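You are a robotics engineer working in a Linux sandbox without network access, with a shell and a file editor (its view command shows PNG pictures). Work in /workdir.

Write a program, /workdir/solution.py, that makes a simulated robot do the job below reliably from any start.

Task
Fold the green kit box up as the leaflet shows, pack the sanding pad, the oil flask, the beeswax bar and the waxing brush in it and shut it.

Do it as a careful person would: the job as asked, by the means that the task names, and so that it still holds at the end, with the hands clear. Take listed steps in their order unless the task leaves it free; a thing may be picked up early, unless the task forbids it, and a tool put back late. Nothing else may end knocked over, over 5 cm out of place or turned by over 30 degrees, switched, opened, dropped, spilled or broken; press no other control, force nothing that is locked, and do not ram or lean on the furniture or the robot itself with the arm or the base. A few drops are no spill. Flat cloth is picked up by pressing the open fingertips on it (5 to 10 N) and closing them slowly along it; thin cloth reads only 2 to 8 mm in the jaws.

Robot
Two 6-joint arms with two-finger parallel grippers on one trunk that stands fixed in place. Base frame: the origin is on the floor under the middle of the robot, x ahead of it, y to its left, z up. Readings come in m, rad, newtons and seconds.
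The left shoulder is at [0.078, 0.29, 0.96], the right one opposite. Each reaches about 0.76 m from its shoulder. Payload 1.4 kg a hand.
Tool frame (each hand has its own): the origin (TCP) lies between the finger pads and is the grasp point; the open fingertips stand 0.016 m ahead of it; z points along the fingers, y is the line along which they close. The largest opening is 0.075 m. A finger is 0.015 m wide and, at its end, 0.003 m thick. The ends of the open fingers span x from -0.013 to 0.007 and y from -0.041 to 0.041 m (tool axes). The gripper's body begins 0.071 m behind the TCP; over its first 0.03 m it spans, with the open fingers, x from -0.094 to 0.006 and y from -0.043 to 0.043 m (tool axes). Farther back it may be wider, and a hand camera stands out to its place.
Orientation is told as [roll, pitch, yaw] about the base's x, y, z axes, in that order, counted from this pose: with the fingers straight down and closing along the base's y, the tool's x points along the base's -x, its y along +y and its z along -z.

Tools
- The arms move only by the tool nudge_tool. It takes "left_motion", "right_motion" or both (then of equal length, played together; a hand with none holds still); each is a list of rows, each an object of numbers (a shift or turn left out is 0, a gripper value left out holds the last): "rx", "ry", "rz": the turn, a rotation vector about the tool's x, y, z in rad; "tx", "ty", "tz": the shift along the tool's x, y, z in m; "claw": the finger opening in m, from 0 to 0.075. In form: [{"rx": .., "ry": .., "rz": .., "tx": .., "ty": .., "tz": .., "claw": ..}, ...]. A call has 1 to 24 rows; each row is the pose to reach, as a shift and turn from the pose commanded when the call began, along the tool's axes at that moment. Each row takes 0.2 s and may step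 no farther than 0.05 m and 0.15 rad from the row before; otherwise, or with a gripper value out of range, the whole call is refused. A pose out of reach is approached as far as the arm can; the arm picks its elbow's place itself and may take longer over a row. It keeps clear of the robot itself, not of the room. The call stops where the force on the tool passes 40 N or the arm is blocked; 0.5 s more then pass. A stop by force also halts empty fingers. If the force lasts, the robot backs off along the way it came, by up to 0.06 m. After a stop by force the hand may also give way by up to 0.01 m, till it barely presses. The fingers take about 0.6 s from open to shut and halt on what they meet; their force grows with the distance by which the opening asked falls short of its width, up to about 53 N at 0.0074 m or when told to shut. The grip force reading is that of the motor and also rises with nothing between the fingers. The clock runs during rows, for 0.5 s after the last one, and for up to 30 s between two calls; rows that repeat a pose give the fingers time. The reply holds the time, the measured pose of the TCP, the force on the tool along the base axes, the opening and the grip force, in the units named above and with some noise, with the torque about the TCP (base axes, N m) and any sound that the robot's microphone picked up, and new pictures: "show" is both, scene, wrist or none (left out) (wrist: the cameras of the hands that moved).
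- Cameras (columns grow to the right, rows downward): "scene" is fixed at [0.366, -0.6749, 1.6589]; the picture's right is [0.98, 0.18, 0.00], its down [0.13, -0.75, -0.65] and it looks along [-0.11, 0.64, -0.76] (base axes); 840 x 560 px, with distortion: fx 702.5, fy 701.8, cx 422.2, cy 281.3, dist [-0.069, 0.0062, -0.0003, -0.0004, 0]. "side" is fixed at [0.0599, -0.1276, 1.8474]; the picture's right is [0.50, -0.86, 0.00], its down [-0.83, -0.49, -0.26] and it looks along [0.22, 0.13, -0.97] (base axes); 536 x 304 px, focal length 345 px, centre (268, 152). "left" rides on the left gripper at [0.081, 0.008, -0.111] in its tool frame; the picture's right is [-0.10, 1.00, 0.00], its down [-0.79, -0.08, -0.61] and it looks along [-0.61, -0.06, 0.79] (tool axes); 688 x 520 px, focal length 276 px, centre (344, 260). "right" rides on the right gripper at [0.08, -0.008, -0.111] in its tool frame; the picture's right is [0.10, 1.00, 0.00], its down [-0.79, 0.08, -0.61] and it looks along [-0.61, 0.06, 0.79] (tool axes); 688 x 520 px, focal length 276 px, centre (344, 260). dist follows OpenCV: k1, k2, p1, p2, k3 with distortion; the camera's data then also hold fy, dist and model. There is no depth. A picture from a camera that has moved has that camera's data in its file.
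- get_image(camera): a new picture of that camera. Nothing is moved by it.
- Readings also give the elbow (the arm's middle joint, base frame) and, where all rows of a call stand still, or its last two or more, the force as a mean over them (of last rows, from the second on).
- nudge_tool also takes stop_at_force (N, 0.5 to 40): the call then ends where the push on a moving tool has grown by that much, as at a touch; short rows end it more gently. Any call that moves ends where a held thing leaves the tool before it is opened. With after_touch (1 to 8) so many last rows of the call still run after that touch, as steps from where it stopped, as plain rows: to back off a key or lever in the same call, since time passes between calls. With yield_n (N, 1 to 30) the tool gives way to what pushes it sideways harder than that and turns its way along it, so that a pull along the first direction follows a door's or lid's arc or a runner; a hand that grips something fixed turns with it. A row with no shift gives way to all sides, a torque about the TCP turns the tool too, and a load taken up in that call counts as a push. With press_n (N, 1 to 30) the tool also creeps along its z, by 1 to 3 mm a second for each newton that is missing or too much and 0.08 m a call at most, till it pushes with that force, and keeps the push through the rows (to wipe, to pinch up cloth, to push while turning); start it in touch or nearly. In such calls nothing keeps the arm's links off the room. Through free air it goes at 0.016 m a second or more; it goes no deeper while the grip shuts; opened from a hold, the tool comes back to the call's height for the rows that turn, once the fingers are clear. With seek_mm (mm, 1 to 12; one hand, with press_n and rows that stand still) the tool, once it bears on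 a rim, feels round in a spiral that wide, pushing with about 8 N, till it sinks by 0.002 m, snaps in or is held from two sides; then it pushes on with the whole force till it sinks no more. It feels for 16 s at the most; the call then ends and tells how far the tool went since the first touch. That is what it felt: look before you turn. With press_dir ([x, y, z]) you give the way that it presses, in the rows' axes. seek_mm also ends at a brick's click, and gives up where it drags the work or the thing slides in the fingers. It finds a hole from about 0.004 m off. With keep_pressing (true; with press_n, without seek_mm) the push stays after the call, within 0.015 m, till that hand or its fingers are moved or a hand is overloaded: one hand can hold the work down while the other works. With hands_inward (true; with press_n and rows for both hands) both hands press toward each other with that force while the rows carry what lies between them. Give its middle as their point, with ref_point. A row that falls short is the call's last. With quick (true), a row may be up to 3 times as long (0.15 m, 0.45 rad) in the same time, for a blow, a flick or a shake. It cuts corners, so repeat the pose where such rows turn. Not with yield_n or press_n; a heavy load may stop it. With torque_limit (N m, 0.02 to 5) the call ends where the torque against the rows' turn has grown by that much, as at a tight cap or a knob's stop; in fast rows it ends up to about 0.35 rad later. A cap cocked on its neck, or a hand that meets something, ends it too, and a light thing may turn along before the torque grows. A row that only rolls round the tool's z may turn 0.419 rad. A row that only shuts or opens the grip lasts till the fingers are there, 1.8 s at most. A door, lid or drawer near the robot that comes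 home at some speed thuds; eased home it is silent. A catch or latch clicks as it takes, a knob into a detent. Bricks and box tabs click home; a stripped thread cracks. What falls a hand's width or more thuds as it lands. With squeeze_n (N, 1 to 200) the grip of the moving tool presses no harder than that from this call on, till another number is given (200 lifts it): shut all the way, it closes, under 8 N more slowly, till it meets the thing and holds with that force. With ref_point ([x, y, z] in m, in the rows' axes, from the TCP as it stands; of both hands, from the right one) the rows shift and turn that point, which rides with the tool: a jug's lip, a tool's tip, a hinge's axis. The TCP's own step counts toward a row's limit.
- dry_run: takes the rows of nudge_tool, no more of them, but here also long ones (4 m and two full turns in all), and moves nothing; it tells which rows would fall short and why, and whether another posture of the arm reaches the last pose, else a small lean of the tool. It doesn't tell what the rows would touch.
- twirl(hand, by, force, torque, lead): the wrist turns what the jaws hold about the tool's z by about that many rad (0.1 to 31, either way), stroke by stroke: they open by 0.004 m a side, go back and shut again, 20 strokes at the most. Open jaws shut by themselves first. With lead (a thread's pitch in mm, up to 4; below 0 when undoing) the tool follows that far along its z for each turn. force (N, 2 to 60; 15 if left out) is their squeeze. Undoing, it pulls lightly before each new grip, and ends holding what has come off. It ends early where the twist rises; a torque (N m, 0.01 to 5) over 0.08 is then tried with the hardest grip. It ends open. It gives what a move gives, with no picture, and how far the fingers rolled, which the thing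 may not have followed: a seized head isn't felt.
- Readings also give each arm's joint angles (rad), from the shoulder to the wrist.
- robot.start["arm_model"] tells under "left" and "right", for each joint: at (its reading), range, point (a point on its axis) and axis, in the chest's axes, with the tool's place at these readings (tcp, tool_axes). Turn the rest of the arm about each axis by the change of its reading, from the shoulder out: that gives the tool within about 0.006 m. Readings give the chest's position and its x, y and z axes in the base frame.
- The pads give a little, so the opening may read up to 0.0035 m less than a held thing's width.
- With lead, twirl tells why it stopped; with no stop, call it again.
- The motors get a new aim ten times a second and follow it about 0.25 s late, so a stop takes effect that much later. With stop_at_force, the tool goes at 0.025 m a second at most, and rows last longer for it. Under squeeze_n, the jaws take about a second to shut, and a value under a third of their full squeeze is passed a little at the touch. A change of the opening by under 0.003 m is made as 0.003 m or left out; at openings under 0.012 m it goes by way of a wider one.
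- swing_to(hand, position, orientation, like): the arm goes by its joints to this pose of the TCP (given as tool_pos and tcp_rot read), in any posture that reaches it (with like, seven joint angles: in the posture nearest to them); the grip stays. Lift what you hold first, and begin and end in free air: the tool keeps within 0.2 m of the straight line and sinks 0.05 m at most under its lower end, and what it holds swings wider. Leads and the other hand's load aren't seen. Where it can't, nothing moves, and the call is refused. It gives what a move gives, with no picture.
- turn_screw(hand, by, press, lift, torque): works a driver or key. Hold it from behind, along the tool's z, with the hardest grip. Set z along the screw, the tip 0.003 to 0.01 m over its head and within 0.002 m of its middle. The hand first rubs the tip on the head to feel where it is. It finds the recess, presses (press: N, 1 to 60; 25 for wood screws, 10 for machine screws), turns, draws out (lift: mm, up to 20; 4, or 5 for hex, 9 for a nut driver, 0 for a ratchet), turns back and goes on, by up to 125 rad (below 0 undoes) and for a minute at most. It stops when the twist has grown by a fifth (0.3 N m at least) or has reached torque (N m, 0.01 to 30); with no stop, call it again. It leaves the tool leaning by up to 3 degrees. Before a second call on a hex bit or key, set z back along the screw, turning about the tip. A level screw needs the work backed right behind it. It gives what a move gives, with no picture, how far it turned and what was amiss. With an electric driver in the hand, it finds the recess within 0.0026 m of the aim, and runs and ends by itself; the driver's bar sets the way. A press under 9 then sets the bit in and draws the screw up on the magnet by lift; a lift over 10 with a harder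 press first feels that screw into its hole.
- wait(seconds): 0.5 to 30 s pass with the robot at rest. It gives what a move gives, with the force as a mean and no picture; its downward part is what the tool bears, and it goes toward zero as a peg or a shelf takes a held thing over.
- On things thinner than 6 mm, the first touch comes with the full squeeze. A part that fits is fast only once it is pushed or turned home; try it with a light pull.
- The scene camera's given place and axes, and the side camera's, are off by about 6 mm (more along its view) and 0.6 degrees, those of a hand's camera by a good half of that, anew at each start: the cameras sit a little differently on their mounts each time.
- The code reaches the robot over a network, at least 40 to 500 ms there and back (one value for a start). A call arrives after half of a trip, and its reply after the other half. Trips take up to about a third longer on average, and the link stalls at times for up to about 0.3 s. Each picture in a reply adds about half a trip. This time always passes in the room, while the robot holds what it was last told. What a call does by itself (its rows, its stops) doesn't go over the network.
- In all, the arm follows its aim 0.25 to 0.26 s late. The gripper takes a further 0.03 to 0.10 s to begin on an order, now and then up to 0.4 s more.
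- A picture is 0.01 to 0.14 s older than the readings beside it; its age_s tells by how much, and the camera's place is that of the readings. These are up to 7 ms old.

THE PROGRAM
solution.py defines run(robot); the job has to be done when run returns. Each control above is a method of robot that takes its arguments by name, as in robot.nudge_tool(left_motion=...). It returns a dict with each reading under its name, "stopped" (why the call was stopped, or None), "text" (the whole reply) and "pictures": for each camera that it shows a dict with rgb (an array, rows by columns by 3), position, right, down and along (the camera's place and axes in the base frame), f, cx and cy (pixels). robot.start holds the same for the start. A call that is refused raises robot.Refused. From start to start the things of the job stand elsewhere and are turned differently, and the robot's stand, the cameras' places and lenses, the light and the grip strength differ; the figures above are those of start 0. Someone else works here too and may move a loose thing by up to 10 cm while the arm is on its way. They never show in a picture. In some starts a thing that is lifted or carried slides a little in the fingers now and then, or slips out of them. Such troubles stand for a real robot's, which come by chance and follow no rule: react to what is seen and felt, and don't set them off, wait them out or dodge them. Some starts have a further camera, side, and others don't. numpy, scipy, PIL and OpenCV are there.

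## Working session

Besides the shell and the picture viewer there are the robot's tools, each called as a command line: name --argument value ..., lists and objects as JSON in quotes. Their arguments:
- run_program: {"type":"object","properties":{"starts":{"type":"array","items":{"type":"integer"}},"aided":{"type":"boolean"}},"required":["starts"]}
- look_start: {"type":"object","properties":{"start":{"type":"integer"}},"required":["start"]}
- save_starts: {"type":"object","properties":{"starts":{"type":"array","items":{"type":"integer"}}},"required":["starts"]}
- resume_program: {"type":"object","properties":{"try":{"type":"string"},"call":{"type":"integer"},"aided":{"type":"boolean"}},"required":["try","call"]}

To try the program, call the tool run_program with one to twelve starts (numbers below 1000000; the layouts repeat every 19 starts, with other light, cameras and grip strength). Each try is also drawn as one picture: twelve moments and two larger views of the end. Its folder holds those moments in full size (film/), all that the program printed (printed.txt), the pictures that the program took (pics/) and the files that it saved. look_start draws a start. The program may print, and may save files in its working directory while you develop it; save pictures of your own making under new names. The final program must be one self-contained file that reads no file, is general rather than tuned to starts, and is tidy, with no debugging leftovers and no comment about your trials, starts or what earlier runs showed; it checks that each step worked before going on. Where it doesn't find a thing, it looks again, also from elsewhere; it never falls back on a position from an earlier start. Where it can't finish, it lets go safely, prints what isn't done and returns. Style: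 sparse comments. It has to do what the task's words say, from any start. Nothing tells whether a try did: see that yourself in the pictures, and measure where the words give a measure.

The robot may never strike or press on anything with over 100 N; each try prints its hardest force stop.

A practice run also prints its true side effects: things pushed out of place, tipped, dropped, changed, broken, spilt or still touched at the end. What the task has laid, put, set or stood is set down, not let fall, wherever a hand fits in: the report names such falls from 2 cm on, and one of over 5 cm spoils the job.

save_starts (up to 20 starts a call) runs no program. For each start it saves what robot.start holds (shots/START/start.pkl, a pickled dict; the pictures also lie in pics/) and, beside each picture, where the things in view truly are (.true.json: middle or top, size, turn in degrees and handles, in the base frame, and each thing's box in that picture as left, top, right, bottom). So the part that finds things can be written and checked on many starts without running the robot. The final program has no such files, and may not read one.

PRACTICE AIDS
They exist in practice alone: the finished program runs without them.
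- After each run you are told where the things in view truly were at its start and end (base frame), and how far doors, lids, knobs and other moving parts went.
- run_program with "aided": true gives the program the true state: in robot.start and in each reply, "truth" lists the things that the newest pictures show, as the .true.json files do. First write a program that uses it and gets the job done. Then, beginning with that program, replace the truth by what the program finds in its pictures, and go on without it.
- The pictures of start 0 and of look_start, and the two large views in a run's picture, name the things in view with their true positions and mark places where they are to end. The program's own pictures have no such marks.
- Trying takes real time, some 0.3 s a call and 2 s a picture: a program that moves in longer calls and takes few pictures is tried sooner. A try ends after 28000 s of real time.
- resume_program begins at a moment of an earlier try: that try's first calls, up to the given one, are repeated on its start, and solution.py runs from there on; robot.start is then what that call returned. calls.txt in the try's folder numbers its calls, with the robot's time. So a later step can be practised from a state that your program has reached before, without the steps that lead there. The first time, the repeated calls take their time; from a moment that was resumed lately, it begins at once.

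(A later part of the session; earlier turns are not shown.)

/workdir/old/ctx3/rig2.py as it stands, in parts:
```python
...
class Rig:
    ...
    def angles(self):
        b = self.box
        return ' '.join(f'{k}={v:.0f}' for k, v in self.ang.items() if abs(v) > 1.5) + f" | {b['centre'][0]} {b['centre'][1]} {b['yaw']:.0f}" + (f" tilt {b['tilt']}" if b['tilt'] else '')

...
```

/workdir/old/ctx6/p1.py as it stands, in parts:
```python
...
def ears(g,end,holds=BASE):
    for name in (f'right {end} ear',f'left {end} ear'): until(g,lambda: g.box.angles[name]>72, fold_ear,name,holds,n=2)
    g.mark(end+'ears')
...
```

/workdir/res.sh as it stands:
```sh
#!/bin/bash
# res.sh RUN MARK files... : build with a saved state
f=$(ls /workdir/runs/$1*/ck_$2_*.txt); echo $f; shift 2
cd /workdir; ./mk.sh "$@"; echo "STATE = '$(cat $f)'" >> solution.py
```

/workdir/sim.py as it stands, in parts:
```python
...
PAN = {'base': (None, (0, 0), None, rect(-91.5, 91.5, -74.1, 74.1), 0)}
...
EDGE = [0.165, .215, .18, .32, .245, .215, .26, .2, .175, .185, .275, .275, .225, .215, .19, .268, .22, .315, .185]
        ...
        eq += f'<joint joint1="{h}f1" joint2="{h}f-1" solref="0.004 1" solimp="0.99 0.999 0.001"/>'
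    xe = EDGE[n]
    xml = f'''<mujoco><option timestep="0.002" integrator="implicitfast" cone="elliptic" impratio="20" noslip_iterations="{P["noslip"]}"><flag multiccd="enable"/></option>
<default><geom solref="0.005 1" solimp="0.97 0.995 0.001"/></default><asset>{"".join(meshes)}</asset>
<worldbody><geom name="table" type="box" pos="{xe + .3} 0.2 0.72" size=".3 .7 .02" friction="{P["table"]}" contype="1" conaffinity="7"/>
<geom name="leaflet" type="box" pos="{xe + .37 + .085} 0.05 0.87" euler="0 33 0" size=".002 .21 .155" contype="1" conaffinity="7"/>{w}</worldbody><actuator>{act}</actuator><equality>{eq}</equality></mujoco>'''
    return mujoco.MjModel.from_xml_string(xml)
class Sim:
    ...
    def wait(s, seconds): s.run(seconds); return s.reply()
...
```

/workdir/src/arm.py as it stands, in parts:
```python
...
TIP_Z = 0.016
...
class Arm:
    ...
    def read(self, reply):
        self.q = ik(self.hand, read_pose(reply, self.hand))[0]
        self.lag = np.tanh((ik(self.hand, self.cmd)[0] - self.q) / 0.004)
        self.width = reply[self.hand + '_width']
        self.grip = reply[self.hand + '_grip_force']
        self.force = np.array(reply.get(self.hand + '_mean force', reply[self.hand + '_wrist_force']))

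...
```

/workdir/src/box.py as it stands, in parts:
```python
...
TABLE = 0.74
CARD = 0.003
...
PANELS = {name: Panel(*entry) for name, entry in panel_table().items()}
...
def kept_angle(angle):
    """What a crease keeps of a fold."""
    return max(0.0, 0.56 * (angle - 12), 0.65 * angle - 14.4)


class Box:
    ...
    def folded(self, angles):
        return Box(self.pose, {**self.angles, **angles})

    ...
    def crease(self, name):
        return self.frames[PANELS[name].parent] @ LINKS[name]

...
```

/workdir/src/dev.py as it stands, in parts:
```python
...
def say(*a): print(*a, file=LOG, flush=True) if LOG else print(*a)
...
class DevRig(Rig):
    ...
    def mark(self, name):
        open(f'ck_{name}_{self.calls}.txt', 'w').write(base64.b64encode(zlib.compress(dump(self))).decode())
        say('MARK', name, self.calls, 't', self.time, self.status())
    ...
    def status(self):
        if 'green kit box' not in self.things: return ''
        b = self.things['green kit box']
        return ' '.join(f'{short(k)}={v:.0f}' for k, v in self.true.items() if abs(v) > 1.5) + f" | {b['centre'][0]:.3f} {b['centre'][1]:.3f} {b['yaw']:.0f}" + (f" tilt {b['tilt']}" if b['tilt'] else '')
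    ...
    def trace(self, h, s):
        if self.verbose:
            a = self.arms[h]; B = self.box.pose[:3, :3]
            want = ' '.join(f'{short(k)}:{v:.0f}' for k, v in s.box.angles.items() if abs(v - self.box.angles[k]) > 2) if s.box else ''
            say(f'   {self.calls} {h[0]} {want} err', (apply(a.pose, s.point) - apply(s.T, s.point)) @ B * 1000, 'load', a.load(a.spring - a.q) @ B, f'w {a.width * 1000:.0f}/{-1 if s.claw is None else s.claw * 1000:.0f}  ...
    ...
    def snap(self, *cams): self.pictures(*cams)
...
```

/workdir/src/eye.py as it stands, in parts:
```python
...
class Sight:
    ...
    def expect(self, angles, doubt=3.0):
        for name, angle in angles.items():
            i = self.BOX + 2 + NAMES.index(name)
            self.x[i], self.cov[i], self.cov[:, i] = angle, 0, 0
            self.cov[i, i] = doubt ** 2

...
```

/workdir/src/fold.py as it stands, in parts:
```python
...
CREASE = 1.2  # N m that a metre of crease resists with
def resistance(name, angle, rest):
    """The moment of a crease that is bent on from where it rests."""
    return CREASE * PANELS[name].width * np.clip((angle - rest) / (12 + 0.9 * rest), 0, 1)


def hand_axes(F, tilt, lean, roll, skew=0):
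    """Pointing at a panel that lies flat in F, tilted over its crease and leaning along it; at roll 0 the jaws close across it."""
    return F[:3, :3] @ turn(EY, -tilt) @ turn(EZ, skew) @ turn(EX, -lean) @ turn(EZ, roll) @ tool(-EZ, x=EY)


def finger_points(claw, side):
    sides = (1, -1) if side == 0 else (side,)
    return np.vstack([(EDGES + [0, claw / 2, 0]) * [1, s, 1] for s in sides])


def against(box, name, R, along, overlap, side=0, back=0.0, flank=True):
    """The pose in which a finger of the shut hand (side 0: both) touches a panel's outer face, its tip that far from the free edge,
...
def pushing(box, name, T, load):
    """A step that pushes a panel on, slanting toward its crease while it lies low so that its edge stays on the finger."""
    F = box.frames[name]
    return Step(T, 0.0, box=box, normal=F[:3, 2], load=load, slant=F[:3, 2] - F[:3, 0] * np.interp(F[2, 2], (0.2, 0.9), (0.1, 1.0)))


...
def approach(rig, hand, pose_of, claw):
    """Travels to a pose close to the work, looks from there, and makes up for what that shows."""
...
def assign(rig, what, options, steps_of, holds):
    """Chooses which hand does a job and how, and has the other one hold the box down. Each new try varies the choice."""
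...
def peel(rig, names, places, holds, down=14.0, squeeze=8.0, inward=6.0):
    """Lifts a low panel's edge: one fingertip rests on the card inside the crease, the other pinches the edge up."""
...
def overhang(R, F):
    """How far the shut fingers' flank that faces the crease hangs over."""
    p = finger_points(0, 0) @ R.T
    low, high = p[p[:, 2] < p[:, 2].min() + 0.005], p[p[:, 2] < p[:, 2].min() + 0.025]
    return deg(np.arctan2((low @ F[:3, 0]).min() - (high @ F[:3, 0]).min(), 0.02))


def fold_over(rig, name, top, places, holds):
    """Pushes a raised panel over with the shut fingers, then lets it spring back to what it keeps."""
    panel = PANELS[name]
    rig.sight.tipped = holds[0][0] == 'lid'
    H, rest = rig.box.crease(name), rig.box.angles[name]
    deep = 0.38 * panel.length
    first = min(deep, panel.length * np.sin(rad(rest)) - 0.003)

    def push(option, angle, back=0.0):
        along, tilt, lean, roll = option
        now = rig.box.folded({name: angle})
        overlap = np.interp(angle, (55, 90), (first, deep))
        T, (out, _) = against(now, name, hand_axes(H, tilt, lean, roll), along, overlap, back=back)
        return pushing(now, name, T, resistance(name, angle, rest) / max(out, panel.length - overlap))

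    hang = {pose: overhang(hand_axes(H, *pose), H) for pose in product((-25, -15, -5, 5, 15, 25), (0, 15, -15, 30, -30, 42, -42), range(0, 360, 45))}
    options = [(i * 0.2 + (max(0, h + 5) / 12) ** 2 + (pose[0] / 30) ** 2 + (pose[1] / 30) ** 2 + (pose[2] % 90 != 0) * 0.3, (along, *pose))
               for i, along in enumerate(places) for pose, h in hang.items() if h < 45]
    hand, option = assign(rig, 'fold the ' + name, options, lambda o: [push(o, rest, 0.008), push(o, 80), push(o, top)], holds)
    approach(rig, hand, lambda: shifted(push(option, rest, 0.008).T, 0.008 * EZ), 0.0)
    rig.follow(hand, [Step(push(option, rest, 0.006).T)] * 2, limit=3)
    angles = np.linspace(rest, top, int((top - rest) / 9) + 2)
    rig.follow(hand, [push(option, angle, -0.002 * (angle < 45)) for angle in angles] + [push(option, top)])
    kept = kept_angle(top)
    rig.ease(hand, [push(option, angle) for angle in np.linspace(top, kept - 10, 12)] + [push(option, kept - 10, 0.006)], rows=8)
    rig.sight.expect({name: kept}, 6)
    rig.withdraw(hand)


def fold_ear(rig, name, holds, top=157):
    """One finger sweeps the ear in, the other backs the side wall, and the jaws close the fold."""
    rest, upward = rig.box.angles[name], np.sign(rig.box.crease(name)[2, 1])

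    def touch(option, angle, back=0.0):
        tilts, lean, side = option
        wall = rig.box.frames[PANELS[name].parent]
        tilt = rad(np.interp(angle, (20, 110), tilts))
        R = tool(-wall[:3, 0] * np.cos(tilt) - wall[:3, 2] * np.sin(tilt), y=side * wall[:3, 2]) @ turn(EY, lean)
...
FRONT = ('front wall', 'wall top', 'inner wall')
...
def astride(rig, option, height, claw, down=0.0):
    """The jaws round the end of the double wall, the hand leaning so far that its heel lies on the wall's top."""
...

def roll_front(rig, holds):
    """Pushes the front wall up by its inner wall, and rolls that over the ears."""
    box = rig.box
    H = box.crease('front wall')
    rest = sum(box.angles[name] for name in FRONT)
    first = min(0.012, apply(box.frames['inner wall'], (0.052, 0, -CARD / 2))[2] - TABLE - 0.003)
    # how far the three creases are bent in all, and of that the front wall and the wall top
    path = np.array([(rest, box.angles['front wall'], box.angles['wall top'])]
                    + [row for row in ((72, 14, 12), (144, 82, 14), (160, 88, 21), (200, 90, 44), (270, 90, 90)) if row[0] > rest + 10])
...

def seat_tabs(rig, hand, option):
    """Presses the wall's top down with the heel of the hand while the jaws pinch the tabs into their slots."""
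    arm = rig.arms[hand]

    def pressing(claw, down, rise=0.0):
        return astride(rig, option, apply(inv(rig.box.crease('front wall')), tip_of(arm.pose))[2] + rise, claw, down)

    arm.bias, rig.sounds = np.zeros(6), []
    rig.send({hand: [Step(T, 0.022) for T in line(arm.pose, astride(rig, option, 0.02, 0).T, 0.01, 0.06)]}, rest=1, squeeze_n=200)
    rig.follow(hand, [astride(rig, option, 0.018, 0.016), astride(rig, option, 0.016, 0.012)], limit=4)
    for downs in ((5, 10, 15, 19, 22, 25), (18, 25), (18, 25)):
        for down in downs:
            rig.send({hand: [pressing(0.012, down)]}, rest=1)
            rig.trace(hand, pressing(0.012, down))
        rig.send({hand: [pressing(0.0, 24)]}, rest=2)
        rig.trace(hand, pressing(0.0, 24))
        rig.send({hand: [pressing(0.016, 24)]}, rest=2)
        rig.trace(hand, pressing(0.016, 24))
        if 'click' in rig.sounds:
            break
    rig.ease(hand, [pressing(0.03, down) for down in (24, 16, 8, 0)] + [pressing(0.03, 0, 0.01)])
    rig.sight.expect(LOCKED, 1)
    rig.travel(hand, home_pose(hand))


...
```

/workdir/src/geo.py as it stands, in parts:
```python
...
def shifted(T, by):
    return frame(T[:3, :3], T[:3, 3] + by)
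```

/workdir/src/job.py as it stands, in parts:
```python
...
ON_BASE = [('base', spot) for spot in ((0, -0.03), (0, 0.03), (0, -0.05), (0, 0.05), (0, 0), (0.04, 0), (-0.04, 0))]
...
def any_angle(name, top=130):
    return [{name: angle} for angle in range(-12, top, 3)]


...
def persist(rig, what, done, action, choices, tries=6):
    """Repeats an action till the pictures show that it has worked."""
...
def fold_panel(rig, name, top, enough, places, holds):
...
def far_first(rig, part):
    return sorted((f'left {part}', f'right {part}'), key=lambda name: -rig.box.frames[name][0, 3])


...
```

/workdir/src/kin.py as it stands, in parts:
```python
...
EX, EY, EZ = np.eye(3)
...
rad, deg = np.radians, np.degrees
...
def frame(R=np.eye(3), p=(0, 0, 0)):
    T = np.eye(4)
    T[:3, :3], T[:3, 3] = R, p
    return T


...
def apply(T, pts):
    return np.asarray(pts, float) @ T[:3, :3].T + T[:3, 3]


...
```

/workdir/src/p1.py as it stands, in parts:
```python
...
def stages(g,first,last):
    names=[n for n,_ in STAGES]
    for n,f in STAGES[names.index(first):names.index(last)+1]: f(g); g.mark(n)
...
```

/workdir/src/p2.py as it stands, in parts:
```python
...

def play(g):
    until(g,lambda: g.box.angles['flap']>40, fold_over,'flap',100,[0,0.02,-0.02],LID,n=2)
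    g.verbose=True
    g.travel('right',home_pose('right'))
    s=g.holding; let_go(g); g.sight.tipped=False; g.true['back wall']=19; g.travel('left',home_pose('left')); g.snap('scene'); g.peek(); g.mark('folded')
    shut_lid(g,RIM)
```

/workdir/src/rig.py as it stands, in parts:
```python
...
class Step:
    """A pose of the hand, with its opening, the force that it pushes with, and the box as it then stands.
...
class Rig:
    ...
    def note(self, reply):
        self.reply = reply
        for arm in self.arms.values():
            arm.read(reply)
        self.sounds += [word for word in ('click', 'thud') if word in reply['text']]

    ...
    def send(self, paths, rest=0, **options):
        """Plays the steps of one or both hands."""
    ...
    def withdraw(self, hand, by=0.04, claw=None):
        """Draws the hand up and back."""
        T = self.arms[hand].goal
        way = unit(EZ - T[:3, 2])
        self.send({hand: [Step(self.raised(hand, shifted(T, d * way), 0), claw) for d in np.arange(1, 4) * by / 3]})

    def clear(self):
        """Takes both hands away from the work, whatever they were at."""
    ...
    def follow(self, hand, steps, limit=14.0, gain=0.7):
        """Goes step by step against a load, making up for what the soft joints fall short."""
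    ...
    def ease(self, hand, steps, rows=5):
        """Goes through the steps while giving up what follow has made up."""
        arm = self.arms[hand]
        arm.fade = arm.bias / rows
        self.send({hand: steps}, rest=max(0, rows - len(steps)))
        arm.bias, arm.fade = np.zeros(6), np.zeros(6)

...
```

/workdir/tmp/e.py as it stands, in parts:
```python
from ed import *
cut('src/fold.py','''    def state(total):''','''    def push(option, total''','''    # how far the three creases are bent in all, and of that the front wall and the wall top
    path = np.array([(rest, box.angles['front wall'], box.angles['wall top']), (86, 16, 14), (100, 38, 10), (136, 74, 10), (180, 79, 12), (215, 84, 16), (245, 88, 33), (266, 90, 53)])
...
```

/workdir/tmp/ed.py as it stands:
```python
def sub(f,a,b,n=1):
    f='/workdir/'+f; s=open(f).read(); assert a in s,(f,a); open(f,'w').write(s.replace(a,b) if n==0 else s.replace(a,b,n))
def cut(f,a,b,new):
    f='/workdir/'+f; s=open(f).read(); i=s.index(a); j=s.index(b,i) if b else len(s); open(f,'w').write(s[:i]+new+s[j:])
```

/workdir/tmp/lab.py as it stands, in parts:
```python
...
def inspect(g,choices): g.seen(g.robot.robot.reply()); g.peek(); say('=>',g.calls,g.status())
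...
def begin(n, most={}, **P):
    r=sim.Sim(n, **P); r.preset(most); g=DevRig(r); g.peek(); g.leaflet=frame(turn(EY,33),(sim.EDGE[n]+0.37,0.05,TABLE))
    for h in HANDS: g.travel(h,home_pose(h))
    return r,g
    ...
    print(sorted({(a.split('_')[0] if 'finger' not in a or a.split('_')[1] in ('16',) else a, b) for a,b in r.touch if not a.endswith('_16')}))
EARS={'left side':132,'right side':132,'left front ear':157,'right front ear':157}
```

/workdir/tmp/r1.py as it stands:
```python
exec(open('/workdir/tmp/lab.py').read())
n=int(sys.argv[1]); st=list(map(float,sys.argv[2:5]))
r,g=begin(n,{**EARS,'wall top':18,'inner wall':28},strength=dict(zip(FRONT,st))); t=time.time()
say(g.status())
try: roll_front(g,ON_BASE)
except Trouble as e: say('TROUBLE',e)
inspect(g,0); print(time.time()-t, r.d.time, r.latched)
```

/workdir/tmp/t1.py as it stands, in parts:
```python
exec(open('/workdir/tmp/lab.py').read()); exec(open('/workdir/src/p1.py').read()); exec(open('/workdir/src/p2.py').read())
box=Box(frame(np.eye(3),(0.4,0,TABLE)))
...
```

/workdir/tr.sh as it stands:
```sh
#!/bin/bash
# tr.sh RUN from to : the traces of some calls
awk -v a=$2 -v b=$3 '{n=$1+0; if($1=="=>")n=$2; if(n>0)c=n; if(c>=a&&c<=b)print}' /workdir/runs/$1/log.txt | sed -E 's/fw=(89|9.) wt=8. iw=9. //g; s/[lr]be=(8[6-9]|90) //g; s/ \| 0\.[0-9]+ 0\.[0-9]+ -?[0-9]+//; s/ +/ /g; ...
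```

```bash
cd /workdir; python3 - <<'E'
import sys; sys.path.insert(0,'tmp')
from ed import *
cut('src/fold.py','def roll_front','def seat_tabs','''TUNE = dict(hook=78, wall=84, hook2=70, over=12, lim=5, flat=6, low=0.4)


def roll_front(rig, holds):
    """Bends the inner wall into a hook, pushes the front wall up by it, and rolls it over the ears."""
    box = rig.box
    H = box.crease('front wall')
    wall, hook = box.angles['front wall'], box.angles['wall top'] + box.angles['inner wall']
    rest = wall + hook
    first = min(0.012, apply(box.frames['inner wall'], (0.052, 0, -CARD / 2))[2] - TABLE - 0.003)
    U = TUNE
    # the front wall's angle, the wall top's and the inner wall's, and the share of their strength that wall and hook resist with
    path = np.array([(wall, box.angles['wall top'], box.angles['inner wall'], 0, 0)] + [row for row in (
        (U['flat'] + 2, 16, 24, 0.9, 0.9), (U['flat'], U['hook'] * 0.4, U['hook'] * 0.6, U['low'], 1), (25, U['hook'] * 0.39, U['hook'] * 0.58, 1, 0.95), (U['wall'], U['hook2'] * 0.4, U['hook2'] * 0.6, 1, 0.85),
        (U['wall'] + 1, 30, 70, 0.9, 1.2), (88, 45, 95, 0.9, 1.3), (90, 90, 90, 0.9, 1)) if sum(row[:3]) > rest + 10 and row[0] > wall - 5])

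    def state(total):
        row = [np.interp(total, path[:, :3].sum(1), column) for column in path.T]
        return rig.box.folded(dict(zip(FRONT, row))), np.array(row[3:])

    def push(option, total, back=0.0):
        along, tilt, lean, roll, steep, _ = option
        now, shares = state(total)
        R = hand_axes(H, np.interp(total, (40, 70, 90, 145, 185, 225, 270), (tilt, U['over'], U['over'], -steep, -steep, -8, 8)), lean, roll)
        side = np.sign(-R[:, 1] @ H[:3, 0])
        T, (out, _) = against(now, 'inner wall', R, along, np.interp(total, (40, 75), (first, 0.012)), side, back, flank=total < 90)
        claw = np.interp(total, (105, 140), (0, 0.058))
        if total > 145:
            claw = min(0.058, trailing_gap(now, T, side) + np.interp(total, (175, 200), (0.005, 0)))
        touch = apply(now.frames['inner wall'], (out, along, 0))
        levers = np.array([np.cross(-H[:3, 1], touch - apply(now.frames[name], (x, along, 0))) for name, x in (('front wall', 0), ('wall top', 0.0035))])
        force = np.linalg.lstsq(np.vstack([levers, 0.004 * np.eye(3)]), np.r_[shares * CREASE * 0.18, 0, 0, 0], rcond=None)[0]
        force = force * np.interp(total, (200, 250), (1, 0)) - np.interp(total, (200, 235, 270), (0, 5, 1)) * EZ
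        return Step(T @ frame(p=(0, -side * claw / 2, 0)), claw, force * (back <= 0), (0, side * claw / 2, TIP_Z), now)

    def trailing_gap(now, T, side):
        F = now.frames['front wall']
        p = (apply(T, finger_points(0, -side)) - F[:3, 3]) @ F[:3, :3]
        way = -side * T[:3, 1] @ F[:3, :3]
        gap = (p[:, 2] + CARD / 2) / -way[2]
        reach = p[:, 0] + gap * way[0]
        return max(0.0, gap[reach < max(0.0545, reach.min() + 0.001)].max())

    def steps_of(option):
        rolling = [push(option, rest, 0.008)] + [push(option, total) for total in (80, 144, 180, 220, 266) if total > rest]
        return rolling + [astride(rig, (option[-1], option[3]), 0.01, 0.012, 20)]

    options = [((along / 0.02) ** 2 + ((tilt + 15) / 12) ** 2 + (lean / 18) ** 2 + ((28 - steep) / 8) ** 2 + (22 - heel) / 2, (along, tilt, lean, roll, steep, heel))
               for along, tilt, lean, roll, steep, heel in product((0, 0.015, -0.015), (-15, -5, 5, 15), (0, 12, -12, 24, -24), (0, 180), (28, 20), (22, 19))]
    hand, option = assign(rig, 'fold the front wall', options, steps_of, holds)
    approach(rig, hand, lambda: shifted(push(option, rest, 0.008).T, 0.008 * EZ), push(option, rest).claw)
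    rig.follow(hand, [Step(push(option, rest, 0.006).T)] * 2, limit=3)
    totals = np.linspace(270, rest, int((270 - rest) / 9) + 2)[::-1]
    rig.follow(hand, [push(option, total, -0.002 * (total < 45)) for total in totals], limit=U['lim'])
    rig.send({hand: [Step(push(option, 270).T, 0.0)]}, rest=4, squeeze_n=40)
    rig.trace(hand, push(option, 270))
    rig.mark('rolled')
    seat_tabs(rig, hand, (option[-1], option[3]))


''')
sub('tmp/lab.py',"EARS={'left side':132,'right side':132,'left front ear':157,'right front ear':157}","EARS={'left side':150,'right side':150,'left front ear':170,'right front ear':170}")
open('tmp/f.sh','w').write("#!/bin/bash\nsed -E 's/ \\| 0\\..*//; s/ +/ /g; s/\\[ /[/g' | cut -c1-${1:-170}\n")
E
chmod +x tmp/f.sh; cd tmp; python3 r1.py 12 0.85 1 1.15 | ./f.sh
```

```text
wt=3 iw=8 ls=74 lfe=87 rs=75 rfe=86
 5 r err [-4.2 0.5 -3.7] load [0.1 -0.8 1.4] w -2/-1 g 45 wt=3 iw=8 ls=74 lfe=87 rs=75 rfe=86
 holder right tip err [-2.9 0.3 0. ] load [0.9 0.3 -20.6] F [1.6 1.3 22.4]
l fold the front wall ((0, -15, 0, 0, 28, 22), ('base', (0, -0.03), -131, 28, 135)) cost 1.2 reach 0.0 {'box': -6}
 9 l err [-1.5 -0. -1.7] load [0.1 0.1 0.5] w -2/-1 g 45 wt=3 iw=8 ls=74 lfe=87 rs=75 rfe=86
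 10 l err [0.5 1.1 0.7] load [0. -0.2 -0.1] w -2/-1 g 45 wt=3 iw=8 ls=74 lfe=87 rs=75 rfe=86
 11 l err [0.6 -0.3 0.7] load [-0. -0.1 -0.1] w -2/-1 g 45 wt=3 iw=8 ls=74 lfe=87 rs=75 rfe=86
 12 l err [-0.6 2.2 -1.7] load [0.1 -0.5 0.3] w -2/0 g 45 wt=3 iw=8 ls=74 lfe=87 rs=75 rfe=86
 13 l wt:6 iw:12 err [-0.6 1.7 0.6] load [0.1 -3.1 0.1] w -2/0 g 45 fw=5 wt=5 iw=10 ls=74 lfe=87 rs=75 rfe=86
 14 l fw:4 wt:9 iw:16 err [-0.6 1.2 -0.3] load [-0. -4.7 0.4] w -2/0 g 45 fw=7 wt=8 iw=13 ls=74 lfe=87 rs=75 rfe=86
 15 l fw:6 wt:12 iw:19 err [-0.6 -0.4 1.8] load [0.4 -5.6 -1. ] w -2/0 g 45 fw=9 wt=12 iw=17 ls=74 lfe=87 rs=75 rfe=86
 16 l fw:8 wt:15 iw:23 err [-0.5 -2.2 1.7] load [0.5 -5.8 -1.8] w -2/0 g 44 fw=12 wt=15 iw=20 ls=74 lfe=87 rs=75 rfe=86
 17 l fw:8 wt:19 iw:29 err [-0.5 2. -0.1] load [0.5 -6.2 -2. ] w -2/0 g 44 fw=12 wt=16 iw=22 ls=74 lfe=87 rs=75 rfe=86
 18 l fw:7 wt:23 iw:34 err [-0.4 5.3 0.4] load [0.5 -6.9 -2.5] w -2/0 g 44 fw=12 wt=19 iw=24 ls=74 lfe=87 rs=75 rfe=86
 19 l fw:7 wt:27 iw:40 err [-0.2 5.3 1.4] load [0.3 -7.4 -3.2] w -2/0 g 44 fw=9 wt=27 iw=26 ls=74 lfe=87 rs=75 rfe=86
 20 l fw:6 wt:30 iw:46 err [-0.2 -7.4 0.5] load [0.5 -5.2 -4.3] w -2/0 g 44 fw=2 wt=56 iw=27 ls=74 lfe=87 rs=75 rfe=86
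 21 l fw:14 wt:31 iw:46 err [-0.2 -6.1 -3.5] load [0.3 -4. -2.7] w -2/0 g 45 fw=6 wt=61 iw=27 ls=74 lfe=87 rs=75 rfe=86
 22 l fw:24 wt:30 iw:45 err [-0.2 -3. -3.4] load [0.3 -3.4 -0.6] w -2/0 g 45 fw=18 wt=60 iw=23 ls=74 lfe=87 rs=75 rfe=86
 23 l fw:34 wt:30 iw:45 err [-0.2 -2.8 -2.6] load [0.2 -3.4 -0.9] w 7/7 g 0 fw=29 wt=60 iw=22 ls=74 lfe=87 rs=75 rfe=86
 24 l fw:44 wt:30 iw:44 err [-0.2 1.1 -1.7] load [0.1 -3. -1.2] w 21/22 g 0 fw=39 wt=56 iw=21 ls=74 lfe=87 rs=75 rfe=86
 25 l fw:54 wt:29 iw:44 err [-0.2 2.7 -0.6] load [0.2 -2.7 -2.1] w 36/36 g 0 fw=50 wt=54 iw=20 ls=74 lfe=87 rs=75 rfe=86
 26 l fw:64 wt:29 iw:43 err [-0.2 2.5 -0. ] load [0.4 -2.4 -3. ] w 51/51 g 0 fw=60 wt=53 iw=19 ls=74 lfe=87 rs=75 rfe=86
 27 l fw:74 wt:28 iw:43 err [-0.2 0.5 0.1] load [0.3 -1.6 -3.3] w 58/58 g 0 fw=71 wt=52 iw=19 ls=74 lfe=87 rs=75 rfe=86
 28 l fw:84 wt:28 iw:42 err [-0.2 1.3 -2. ] load [0.3 -1.2 -3.2] w 50/50 g 0 fw=79 wt=55 iw=19 ls=74 lfe=95 rs=75 rfe=93
 29 l fw:84 wt:29 iw:50 err [-0.2 0.8 2.4] load [0.7 -1.1 -4.6] w 52/52 g 1 fw=82 wt=54 iw=20 ls=74 lfe=99 rs=76 rfe=97
 30 l fw:85 wt:29 iw:58 err [-0.2 -2.2 4.9] load [0.8 -0.4 -6.2] w 54/53 g 1 fw=86 wt=54 iw=21 ls=75 lfe=105 rs=77 rfe=103
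 31 l fw:85 wt:30 iw:66 err [-0.1 -4.4 6.3] load [0.9 0.6 -8.1] w 53/53 g 2 fw=87 wt=57 iw=23 ls=78 lfe=110 rs=79 rfe=107
 32 l fw:85 wt:32 iw:73 err [-0. -3.4 8.9] load [1.3 0.4 -12.4] w 50/50 g 6 fw=89 wt=59 iw=25 ls=80 lfe=112 rs=80 rfe=109
 33 l fw:86 wt:35 iw:78 err [0. -3.3 10.2] load [1.6 0.5 -16.6] w 46/45 g 4 fw=92 wt=61 iw=26 ls=83 lfe=117 rs=83 rfe=114
 34 l fw:87 wt:38 iw:83 err [0.1 -3.2 14.1] load [1.5 0.5 -19.4] w 43/42 g 10 fw=92 wt=57 iw=34 ls=83 lfe=117 rs=84 rfe=114
 35 l fw:87 wt:41 iw:88 err [0.1 -3.8 18.3] load [1.3 0.6 -22.1] w 41/39 g 20 fw=92 wt=49 iw=45 ls=84 lfe=117 rs=84 rfe=113
 36 l fw:88 wt:44 iw:93 err [0.2 -4.8 22.6] load [1.8 0.8 -24.3] w 39/35 g 33 fw=92 wt=41 iw=56 ls=84 lfe=117 rs=84 rfe=113
 37 l fw:88 wt:52 iw:94 err [0.2 -5.7 26.5] load [2. 0.8 -26.5] w 37/31 g 45 fw=92 wt=29 iw=71 ls=84 lfe=116 rs=83 rfe=111
 38 l fw:89 wt:61 iw:93 err [0.3 -7.4 30.6] load [2.2 1.2 -26.2] w 36/26 g 53 fw=92 wt=22 iw=79 ls=84 lfe=115 rs=83 rfe=111
 39 l fw:89 wt:71 iw:92 err [0.3 -10.4 34.4] load [2.6 2.1 -25.1] w 35/23 g 53 fw=92 wt=19 iw=82 ls=84 lfe=115 rs=83 rfe=111
 40 l fw:90 wt:80 iw:91 err [0.4 -13.9 37.4] load [3. 3.5 -24.9] w 35/19 g 53 fw=92 wt=19 iw=82 ls=84 lfe=116 rs=83 rfe=111
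TROUBLE the left hand did not go where it was told
=> 42 fw=91 wt=40 iw=58 ls=85 lfe=118 rs=84 rfe=113
10.362568616867065 44.90000000000891 False
```

```bash
cd /workdir; python3 - <<'E'
import sys; sys.path.insert(0,'tmp')
from ed import *
sub('src/fold.py',"def fold_over(rig, name, top, places, holds):","def fold_over(rig, name, top, places, holds, dwell=0, most=14.0):")
sub('src/fold.py',"for angle in angles] + [push(option, top)])\n    kept = kept_angle(top)\n    rig.ease(hand, [push(option, angle) for angle in np.linspace(top, kept - 10, 12)]","for angle in angles] + [push(option, top)], most)\n    for _ in range(dwell // 10):\n        rig.note(rig.robot.wait(seconds=10)); say('   dwell', rig.status())\n    kept = kept_angle(top)\n    rig.ease(hand, [push(option, angle) for angle in np.linspace(top, kept - 10, 12)]")
open('src/p2.py','w').write('''
def play(g):
    name='left side'; places=[0, 0.03, -0.03, 0.055, -0.055]
    persist(g,'x',lambda: g.box.angles[name]>9,lambda: peel(g,[name],places,ON_BASE),[any_angle(name)])
    for dwell,most in ((0,14),(30,14),(0,22)):
        try: fold_over(g,name,160,places,ON_BASE,dwell,most)
        except Setback as e: say('SETBACK',e); g.clear()
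        inspect(g,[any_angle(name)])
    g.robot.wait(seconds=15); g.snap('scene'); say(g.status())
''')
E
./res.sh 040_start12 cal p1 p2
```

```text
/workdir/runs/040_start12/ck_cal_26.txt
```

resume_program --try "040_start12" --call 26 --aided true

```text
start 12: the program ran to its end; ended at 238 s after 121 calls; force stops 0; side effects: care box is still touched; picture: runs/041_start12/film.png
truly, at the start (base frame, m): green kit box middle [0.417, 0.144, 0.741], turned 175.0 degrees; sanding pad middle [0.405, -0.269, 0.749], turned 57.0 degrees; green kit box inside top [0.417, 0.142, 0.743], turned 175.0 degrees; oil flask middle [0.307, -0.324, 0.749], turned 175.0 degrees; beeswax bar middle [0.564, -0.27, 0.749], turned 62.0 degrees; waxing brush middle [0.255, -0.159, 0.749], turned -23.0 degrees; green kit box lid flap middle [0.391, -0.142, 0.741], turned to 0.0 degrees (shut 90.0, open 0.0); green kit box right back ear middle [0.291, 0.055, 0.741], turned to 0.0 degrees (shut 90.0, open 0.0); green kit box right side middle [0.3, 0.155, 0.741], turned to -0.0 degrees (shut 90.0, open 0.0); green kit box right lid wing middle [0.292, -0.045, 0.741], turned to 0.0 degrees (shut 90.0, open 0.0); green kit box lid middle [0.399, -0.052, 0.741], turned to 0.0 degrees (shut 90.0, open 0.0); green kit box back wall middle [0.408, 0.044, 0.741], turned to -0.0 degrees (shut 90.0, open 0.0); green kit box right front ear middle [0.309, 0.254, 0.741], turned to -0.0 degrees (shut 90.0, open 0.0); green kit box left lid wing middle [0.506, -0.065, 0.741], turned to 0.0 degrees (shut 90.0, open 0.0); green kit box front wall middle [0.427, 0.244, 0.741], turned to -0.0 degrees (shut 90.0, open 0.0); green kit box wall top middle [0.429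, 0.274, 0.741], turned to -0.0 degrees (shut 90.0, open 0.0)
truly, at the end (base frame, m): green kit box middle [0.418, 0.145, 0.741], turned 175.0 degrees; sanding pad middle [0.405, -0.269, 0.749], turned 57.0 degrees; green kit box inside top [0.418, 0.143, 0.743], turned 175.0 degrees; oil flask middle [0.307, -0.324, 0.749], turned 175.0 degrees; beeswax bar middle [0.564, -0.27, 0.749], turned 62.0 degrees; waxing brush middle [0.255, -0.159, 0.749], turned -23.0 degrees; green kit box left side middle [0.513, 0.136, 0.768], turned to 81.0 degrees (shut 90.0, open 0.0); green kit box back wall middle [0.409, 0.045, 0.741], turned to 0.1 degrees (shut 90.0, open 0.0); green kit box right side middle [0.3, 0.156, 0.742], turned to 0.1 degrees (shut 90.0, open 0.0); green kit box left front ear middle [0.523, 0.236, 0.768], turned to -1.1 degrees (shut 90.0, open 0.0); green kit box left back ear middle [0.505, 0.037, 0.768], turned to -1.1 degrees (shut 90.0, open 0.0); green kit box right back ear middle [0.291, 0.056, 0.742], turned to 0.1 degrees (shut 90.0, open 0.0); green kit box front wall middle [0.427, 0.245, 0.742], turned to -0.0 degrees (shut 90.0, open 0.0); green kit box wall top middle [0.43, 0.275, 0.742], turned to -0.0 degrees (shut 90.0, open 0.0); green kit box lid middle [0.4, -0.05, 0.742], turned to -0.1 degrees (shut 90.0, open 0.0); leaflet middle [0.688, 0.058, 0.873], turned -92.0 degrees
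truly, parts that move: green kit box lid flap turns from 90 (shut) to 0 (open) degrees: 0 at the start, 0 to 0 on the way, 0 at the end; green kit box right back ear turns from 90 (shut) to 0 (open) degrees: 0 at the start, 0 to 0.1 on the way, 0.1 at the end; green kit box right side turns from 90 (shut) to 0 (open) degrees: -0 at the start, -0 to 0.1 on the way, 0.1 at the end; green kit box right lid wing turns from 90 (shut) to 0 (open) degrees: 0 at the start, 0 to 0 on the way, -0 at the end; green kit box lid turns from 90 (shut) to 0 (open) degrees: 0 at the start, -0.1 to 0 on the way, -0.1 at the end; green kit box back wall turns from 90 (shut) to 0 (open) degrees: -0 at the start, -0 to 0.1 on the way, 0.1 at the end; green kit box right front ear turns from 90 (shut) to 0 (open) degrees: -0 at the start, -0 to -0 on the way, -0 at the end; green kit box left lid wing turns from 90 (shut) to 0 (open) degrees: 0 at the start, 0 to 0 on the way, -0 at the end
```

```bash
cd /workdir; grep -E "ls=1[0-9][0-9]|=>|dwell|^ls" runs/041_start12/log.txt | tmp/f.sh 130; grep -i -E "side" runs/041_start12/printed.txt | head -3 | cut -c1-300
```

```text
=> 54 ls=13
=> 89 ls=15
 105 l ls:100 err [-8.6 -0.1 -1.8] load [-3.9 -0.1 -2. ] w 0/0 g 45 ls=108
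 106 l ls:109 err [-10. -0.4 -6.3] load [-4.2 0.2 -1.9] w 0/0 g 45 ls=123
 107 l ls:117 err [-9. 0. -8.1] load [-3.5 0.3 -1.3] w 0/0 g 45 ls=132
 108 l ls:126 err [-4.7 -0.1 -6.2] load [-3.1 0.5 -1.1] w 0/0 g 46 ls=133
 109 l ls:134 err [-1. 0.1 -3.5] load [-2.6 0.4 -1.8] w 0/0 g 45 ls=134
 110 l ls:143 err [5.4 -0.4 -2.1] load [-3. 0.5 -1.4] w 0/0 g 45 ls=134
 111 l ls:151 err [9.6 -0.9 -0.1] load [-3.3 0.6 -1.5] w 0/0 g 45 ls=134
 112 l ls:160 err [14.6 -1. 0.5] load [-4. 0.9 -1.6] w 0/0 g 45 ls=134
 113 l ls:160 err [13.8 -1.3 -0.4] load [-4.5 1.1 -1.4] w 0/0 g 46 ls=134
 dwell ls=134
 dwell ls=134
 dwell ls=134
=> 122 ls=80
 132 l ls:111 err [1.9 -1.8 -0. ] load [-2.1 0.7 0. ] w 0/0 g 45 ls=106
 133 l ls:119 err [1.1 -1.7 -0.7] load [-2.1 0.6 -0.1] w 0/0 g 46 ls=115
 134 l ls:128 err [1.5 -1.7 -0.3] load [-2.5 0.7 -0.3] w 0/0 g 45 ls=122
 135 l ls:136 err [0.7 -1.4 -0.7] load [-2.9 0.8 0.1] w 0/0 g 45 ls=132
 136 l ls:144 err [2.8 -1.4 1.2] load [-2.3 0.5 -1.6] w 0/0 g 46 ls=135
 137 l ls:152 err [5.4 -1. 3.8] load [-1.9 0.2 -3.6] w 0/0 g 45 ls=136 lfe=-3 lbe=-3
 138 l ls:160 err [10.8 -1.7 2.9] load [-3. 0.7 -3.3] w 0/0 g 45 ls=138 lfe=-5 lbe=-5
 139 l ls:160 err [9.9 -1.7 2. ] load [-3.2 0.7 -3.9] w 0/0 g 46 ls=138 lfe=-6 lbe=-6
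=> 145 ls=81
ls=81
```

```bash
cd /workdir; python3 - <<'E'
import sys; sys.path.insert(0,'tmp')
from ed import *
sub('sim.py',"<equality>{eq}</equality>","<equality>{eq}</equality><contact>{ex}</contact>")
sub('sim.py',"    xe = EDGE[n]\n","    xe = EDGE[n]; ex = ''.join(f'<exclude body1=\"base\" body2=\"{k}\"/>' for k in PAN if 'ear' in k)\n")
cut('src/fold.py','def fold_over','def fold_ear','''def fold_over(rig, name, top, places, holds):
    """Pushes a raised panel over with the shut fingers, then lets it spring back to what it keeps."""
    panel = PANELS[name]
    rig.sight.tipped = holds[0][0] == 'lid'
    H, rest = rig.box.crease(name), rig.box.angles[name]
    deep = 0.3 * panel.length
    first = min(deep, panel.length * np.sin(rad(rest)) - 0.003)

    def push(option, angle, back=0.0):
        along, tilt, lean, roll = option
        now = rig.box.folded({name: angle})
        overlap = np.interp(angle, (55, 90), (first, deep))
        T, (out, _) = against(now, name, hand_axes(H, tilt, lean, roll), along, overlap, back=back)
        return pushing(now, name, T, resistance(name, angle, rest) / max(out, panel.length - overlap))

    def press(angle, share=1.0):
        step = push(option, angle)
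        return Step(step.T, 0.0, share * step.load * step.normal, box=step.box)

    hang = {pose: overhang(hand_axes(H, *pose), H) for pose in product((-25, -15, -5, 5, 15, 25), (0, 15, -15, 30, -30, 42, -42), range(0, 360, 45))}
    options = [(i * 0.2 + (max(0, h + 5) / 12) ** 2 + (pose[0] / 30) ** 2 + (pose[1] / 30) ** 2 + (pose[2] % 90 != 0) * 0.3, (along, *pose))
               for i, along in enumerate(places) for pose, h in hang.items() if h < 45]
    hand, option = assign(rig, 'fold the ' + name, options, lambda o: [push(o, rest, 0.008), push(o, 80), push(o, top)], holds)
    approach(rig, hand, lambda: shifted(push(option, rest, 0.008).T, 0.008 * EZ), 0.0)
    rig.follow(hand, [Step(push(option, rest, 0.006).T)] * 2, limit=3)
    angles, free = np.linspace(rest, top, int((top - rest) / 9) + 2), rig.arms[hand].bias
    rig.follow(hand, [push(option, angle, -0.002 * (angle < 45)) for angle in angles[angles < 85]])
    rig.arms[hand].bias = free
    rig.follow(hand, [press(angle, 0.85) for angle in np.r_[angles[angles >= 85], top, top]], 8)
    kept = kept_angle(top)
    rig.ease(hand, [press(angle, max(0, 0.6 - i / 10)) for i, angle in enumerate(np.linspace(top, kept - 10, 12))] + [push(option, kept - 10, 0.006)], rows=8)
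    rig.sight.expect({name: kept}, 6)
    rig.withdraw(hand)


''')
sub('src/fold.py','''    """The moment of a crease that is bent on from where it rests."""
    return CREASE * PANELS[name].width * np.clip((angle - rest) / (12 + 0.9 * rest), 0, 1)''','''    """The moment of a crease that is bent on from where it rests. A side's ears come down on the flat walls and must bend too."""
    return CREASE * PANELS[name].width * (np.clip((angle - rest) / (12 + 0.9 * rest), 0, 1) + name.endswith('side') * np.interp(angle, (130, 145), (0, 1)))''')
open('tmp/r2.py','w').write('''exec(open('/workdir/tmp/lab.py').read())
n=int(sys.argv[1]); name=sys.argv[2]+' side'
r,g=begin(n,{name:42},seed=n); t=time.time()
try: fold_over(g,name,160,[0, 0.03, -0.03, 0.055, -0.055],ON_BASE)
except Trouble as e: say('TROUBLE',e)
inspect(g,0); print(time.time()-t, r.d.time)
''')
open('src/p2.py','w').write('''
def play(g):
    for name in far_first(g, 'side'):
        fold_panel(g, name, 160, 80, [0, 0.03, -0.03, 0.055, -0.055], ON_BASE)
    g.mark('sides')
    stages(g,'frontears','tray')
''')
E
cd tmp; python3 r2.py 12 left | ./f.sh
```

```text
 6 r err [-2.8 -0.9 -3.9] load [0.5 0.1 -0.4] w -2/-1 g 45 ls=15
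 holder right tip err [-3. -0.6 0.3] load [1.6 1.1 -22.1] F [-0.8 -0.8 23. ]
l fold the left side ((0, 5, 0, 180), ('base', (0, -0.03), -151, 38, 270)) cost 2.7 reach 0.2 {}
 10 l err [-2.5 -1. -4.2] load [-0.1 0.3 1.2] w -2/-1 g 45 ls=15
 11 l err [-0.9 -1. -2.4] load [-0.1 0.4 1.5] w -2/-1 g 45 ls=15
 12 l err [2.2 -1.4 5.5] load [-0.1 0.3 0.5] w -2/-1 g 45 ls=15
 13 l err [2.8 -0.2 1.7] load [-0.4 0.4 0.6] w -2/0 g 45 ls=15
 14 l ls:23 err [2.4 0.1 2. ] load [-1. 0.3 0.7] w -2/0 g 45 ls=18
 15 l ls:32 err [3. 0.2 1.6] load [-1.9 0.3 0.8] w -2/0 g 45 ls=26
 16 l ls:41 err [3.2 0.3 2.6] load [-2.7 0.3 0.3] w -2/0 g 45 ls=35
 17 l ls:49 err [3.1 0.3 1.3] load [-2.7 0.4 0.4] w -2/0 g 45 ls=41
 18 l ls:58 err [4.2 0.4 1.2] load [-3.1 0.4 0.5] w -2/0 g 45 ls=47
 19 l ls:66 err [5.3 0.4 3.1] load [-3.6 0.3 -0. ] w -2/0 g 45 ls=55
 20 l ls:75 err [5.8 0.4 6.1] load [-3.7 0.1 -0.8] w -2/0 g 45 ls=64
 21 l ls:83 err [5.7 0.4 8.8] load [-3.8 -0.1 -2. ] w -2/0 g 45 ls=73
 22 l ls:92 err [11.4 0.4 9.7] load [-3.5 0. -2. ] w -2/0 g 45 ls=75
 23 l ls:100 err [11.1 0.4 11.4] load [-3.7 -0.5 -4.2] w -2/0 g 45 ls=84
 24 l ls:109 err [-11.2 0.1 -1. ] load [-3.3 -0.5 -4.6] w -2/0 g 45 ls=123
 25 l ls:117 err [-14.3 0.1 -6. ] load [-1.6 -0.4 -4.8] w -2/0 g 45 ls=138
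 26 l ls:126 err [-9. -0.1 -3.6] load [-0.5 -0.4 -5.5] w -2/0 g 45 ls=138
 27 l ls:134 err [-5.8 -0.1 -2.6] load [-0.5 -0.3 -6.9] w -2/0 g 45 ls=142 lfe=-2 lbe=-3
 28 l ls:143 err [-4.9 -0. -4.9] load [-1.2 -0.1 -8. ] w -2/0 g 45 ls=153 lfe=-10 lbe=-12
 29 l ls:151 err [-2.2 -0.2 -3.7] load [-0.6 0.1 -8.4] w -2/0 g 45 ls=158 lfe=-16 lbe=-18
 30 l ls:160 err [0.7 -0.1 1.4] load [0.6 -0.1 -9.5] w -2/0 g 45 ls=158 lfe=-16 lbe=-18
 31 l ls:160 err [1. -0.1 1.4] load [0.5 -0.1 -9.6] w -2/0 g 45 ls=158 lfe=-16 lbe=-18
 32 l ls:160 err [1.3 -0.1 1.4] load [0.3 -0.1 -9.7] w -2/0 g 45 ls=158 lfe=-16 lbe=-18
=> 35 ls=89
21.09900665283203 44.60000000000854
```

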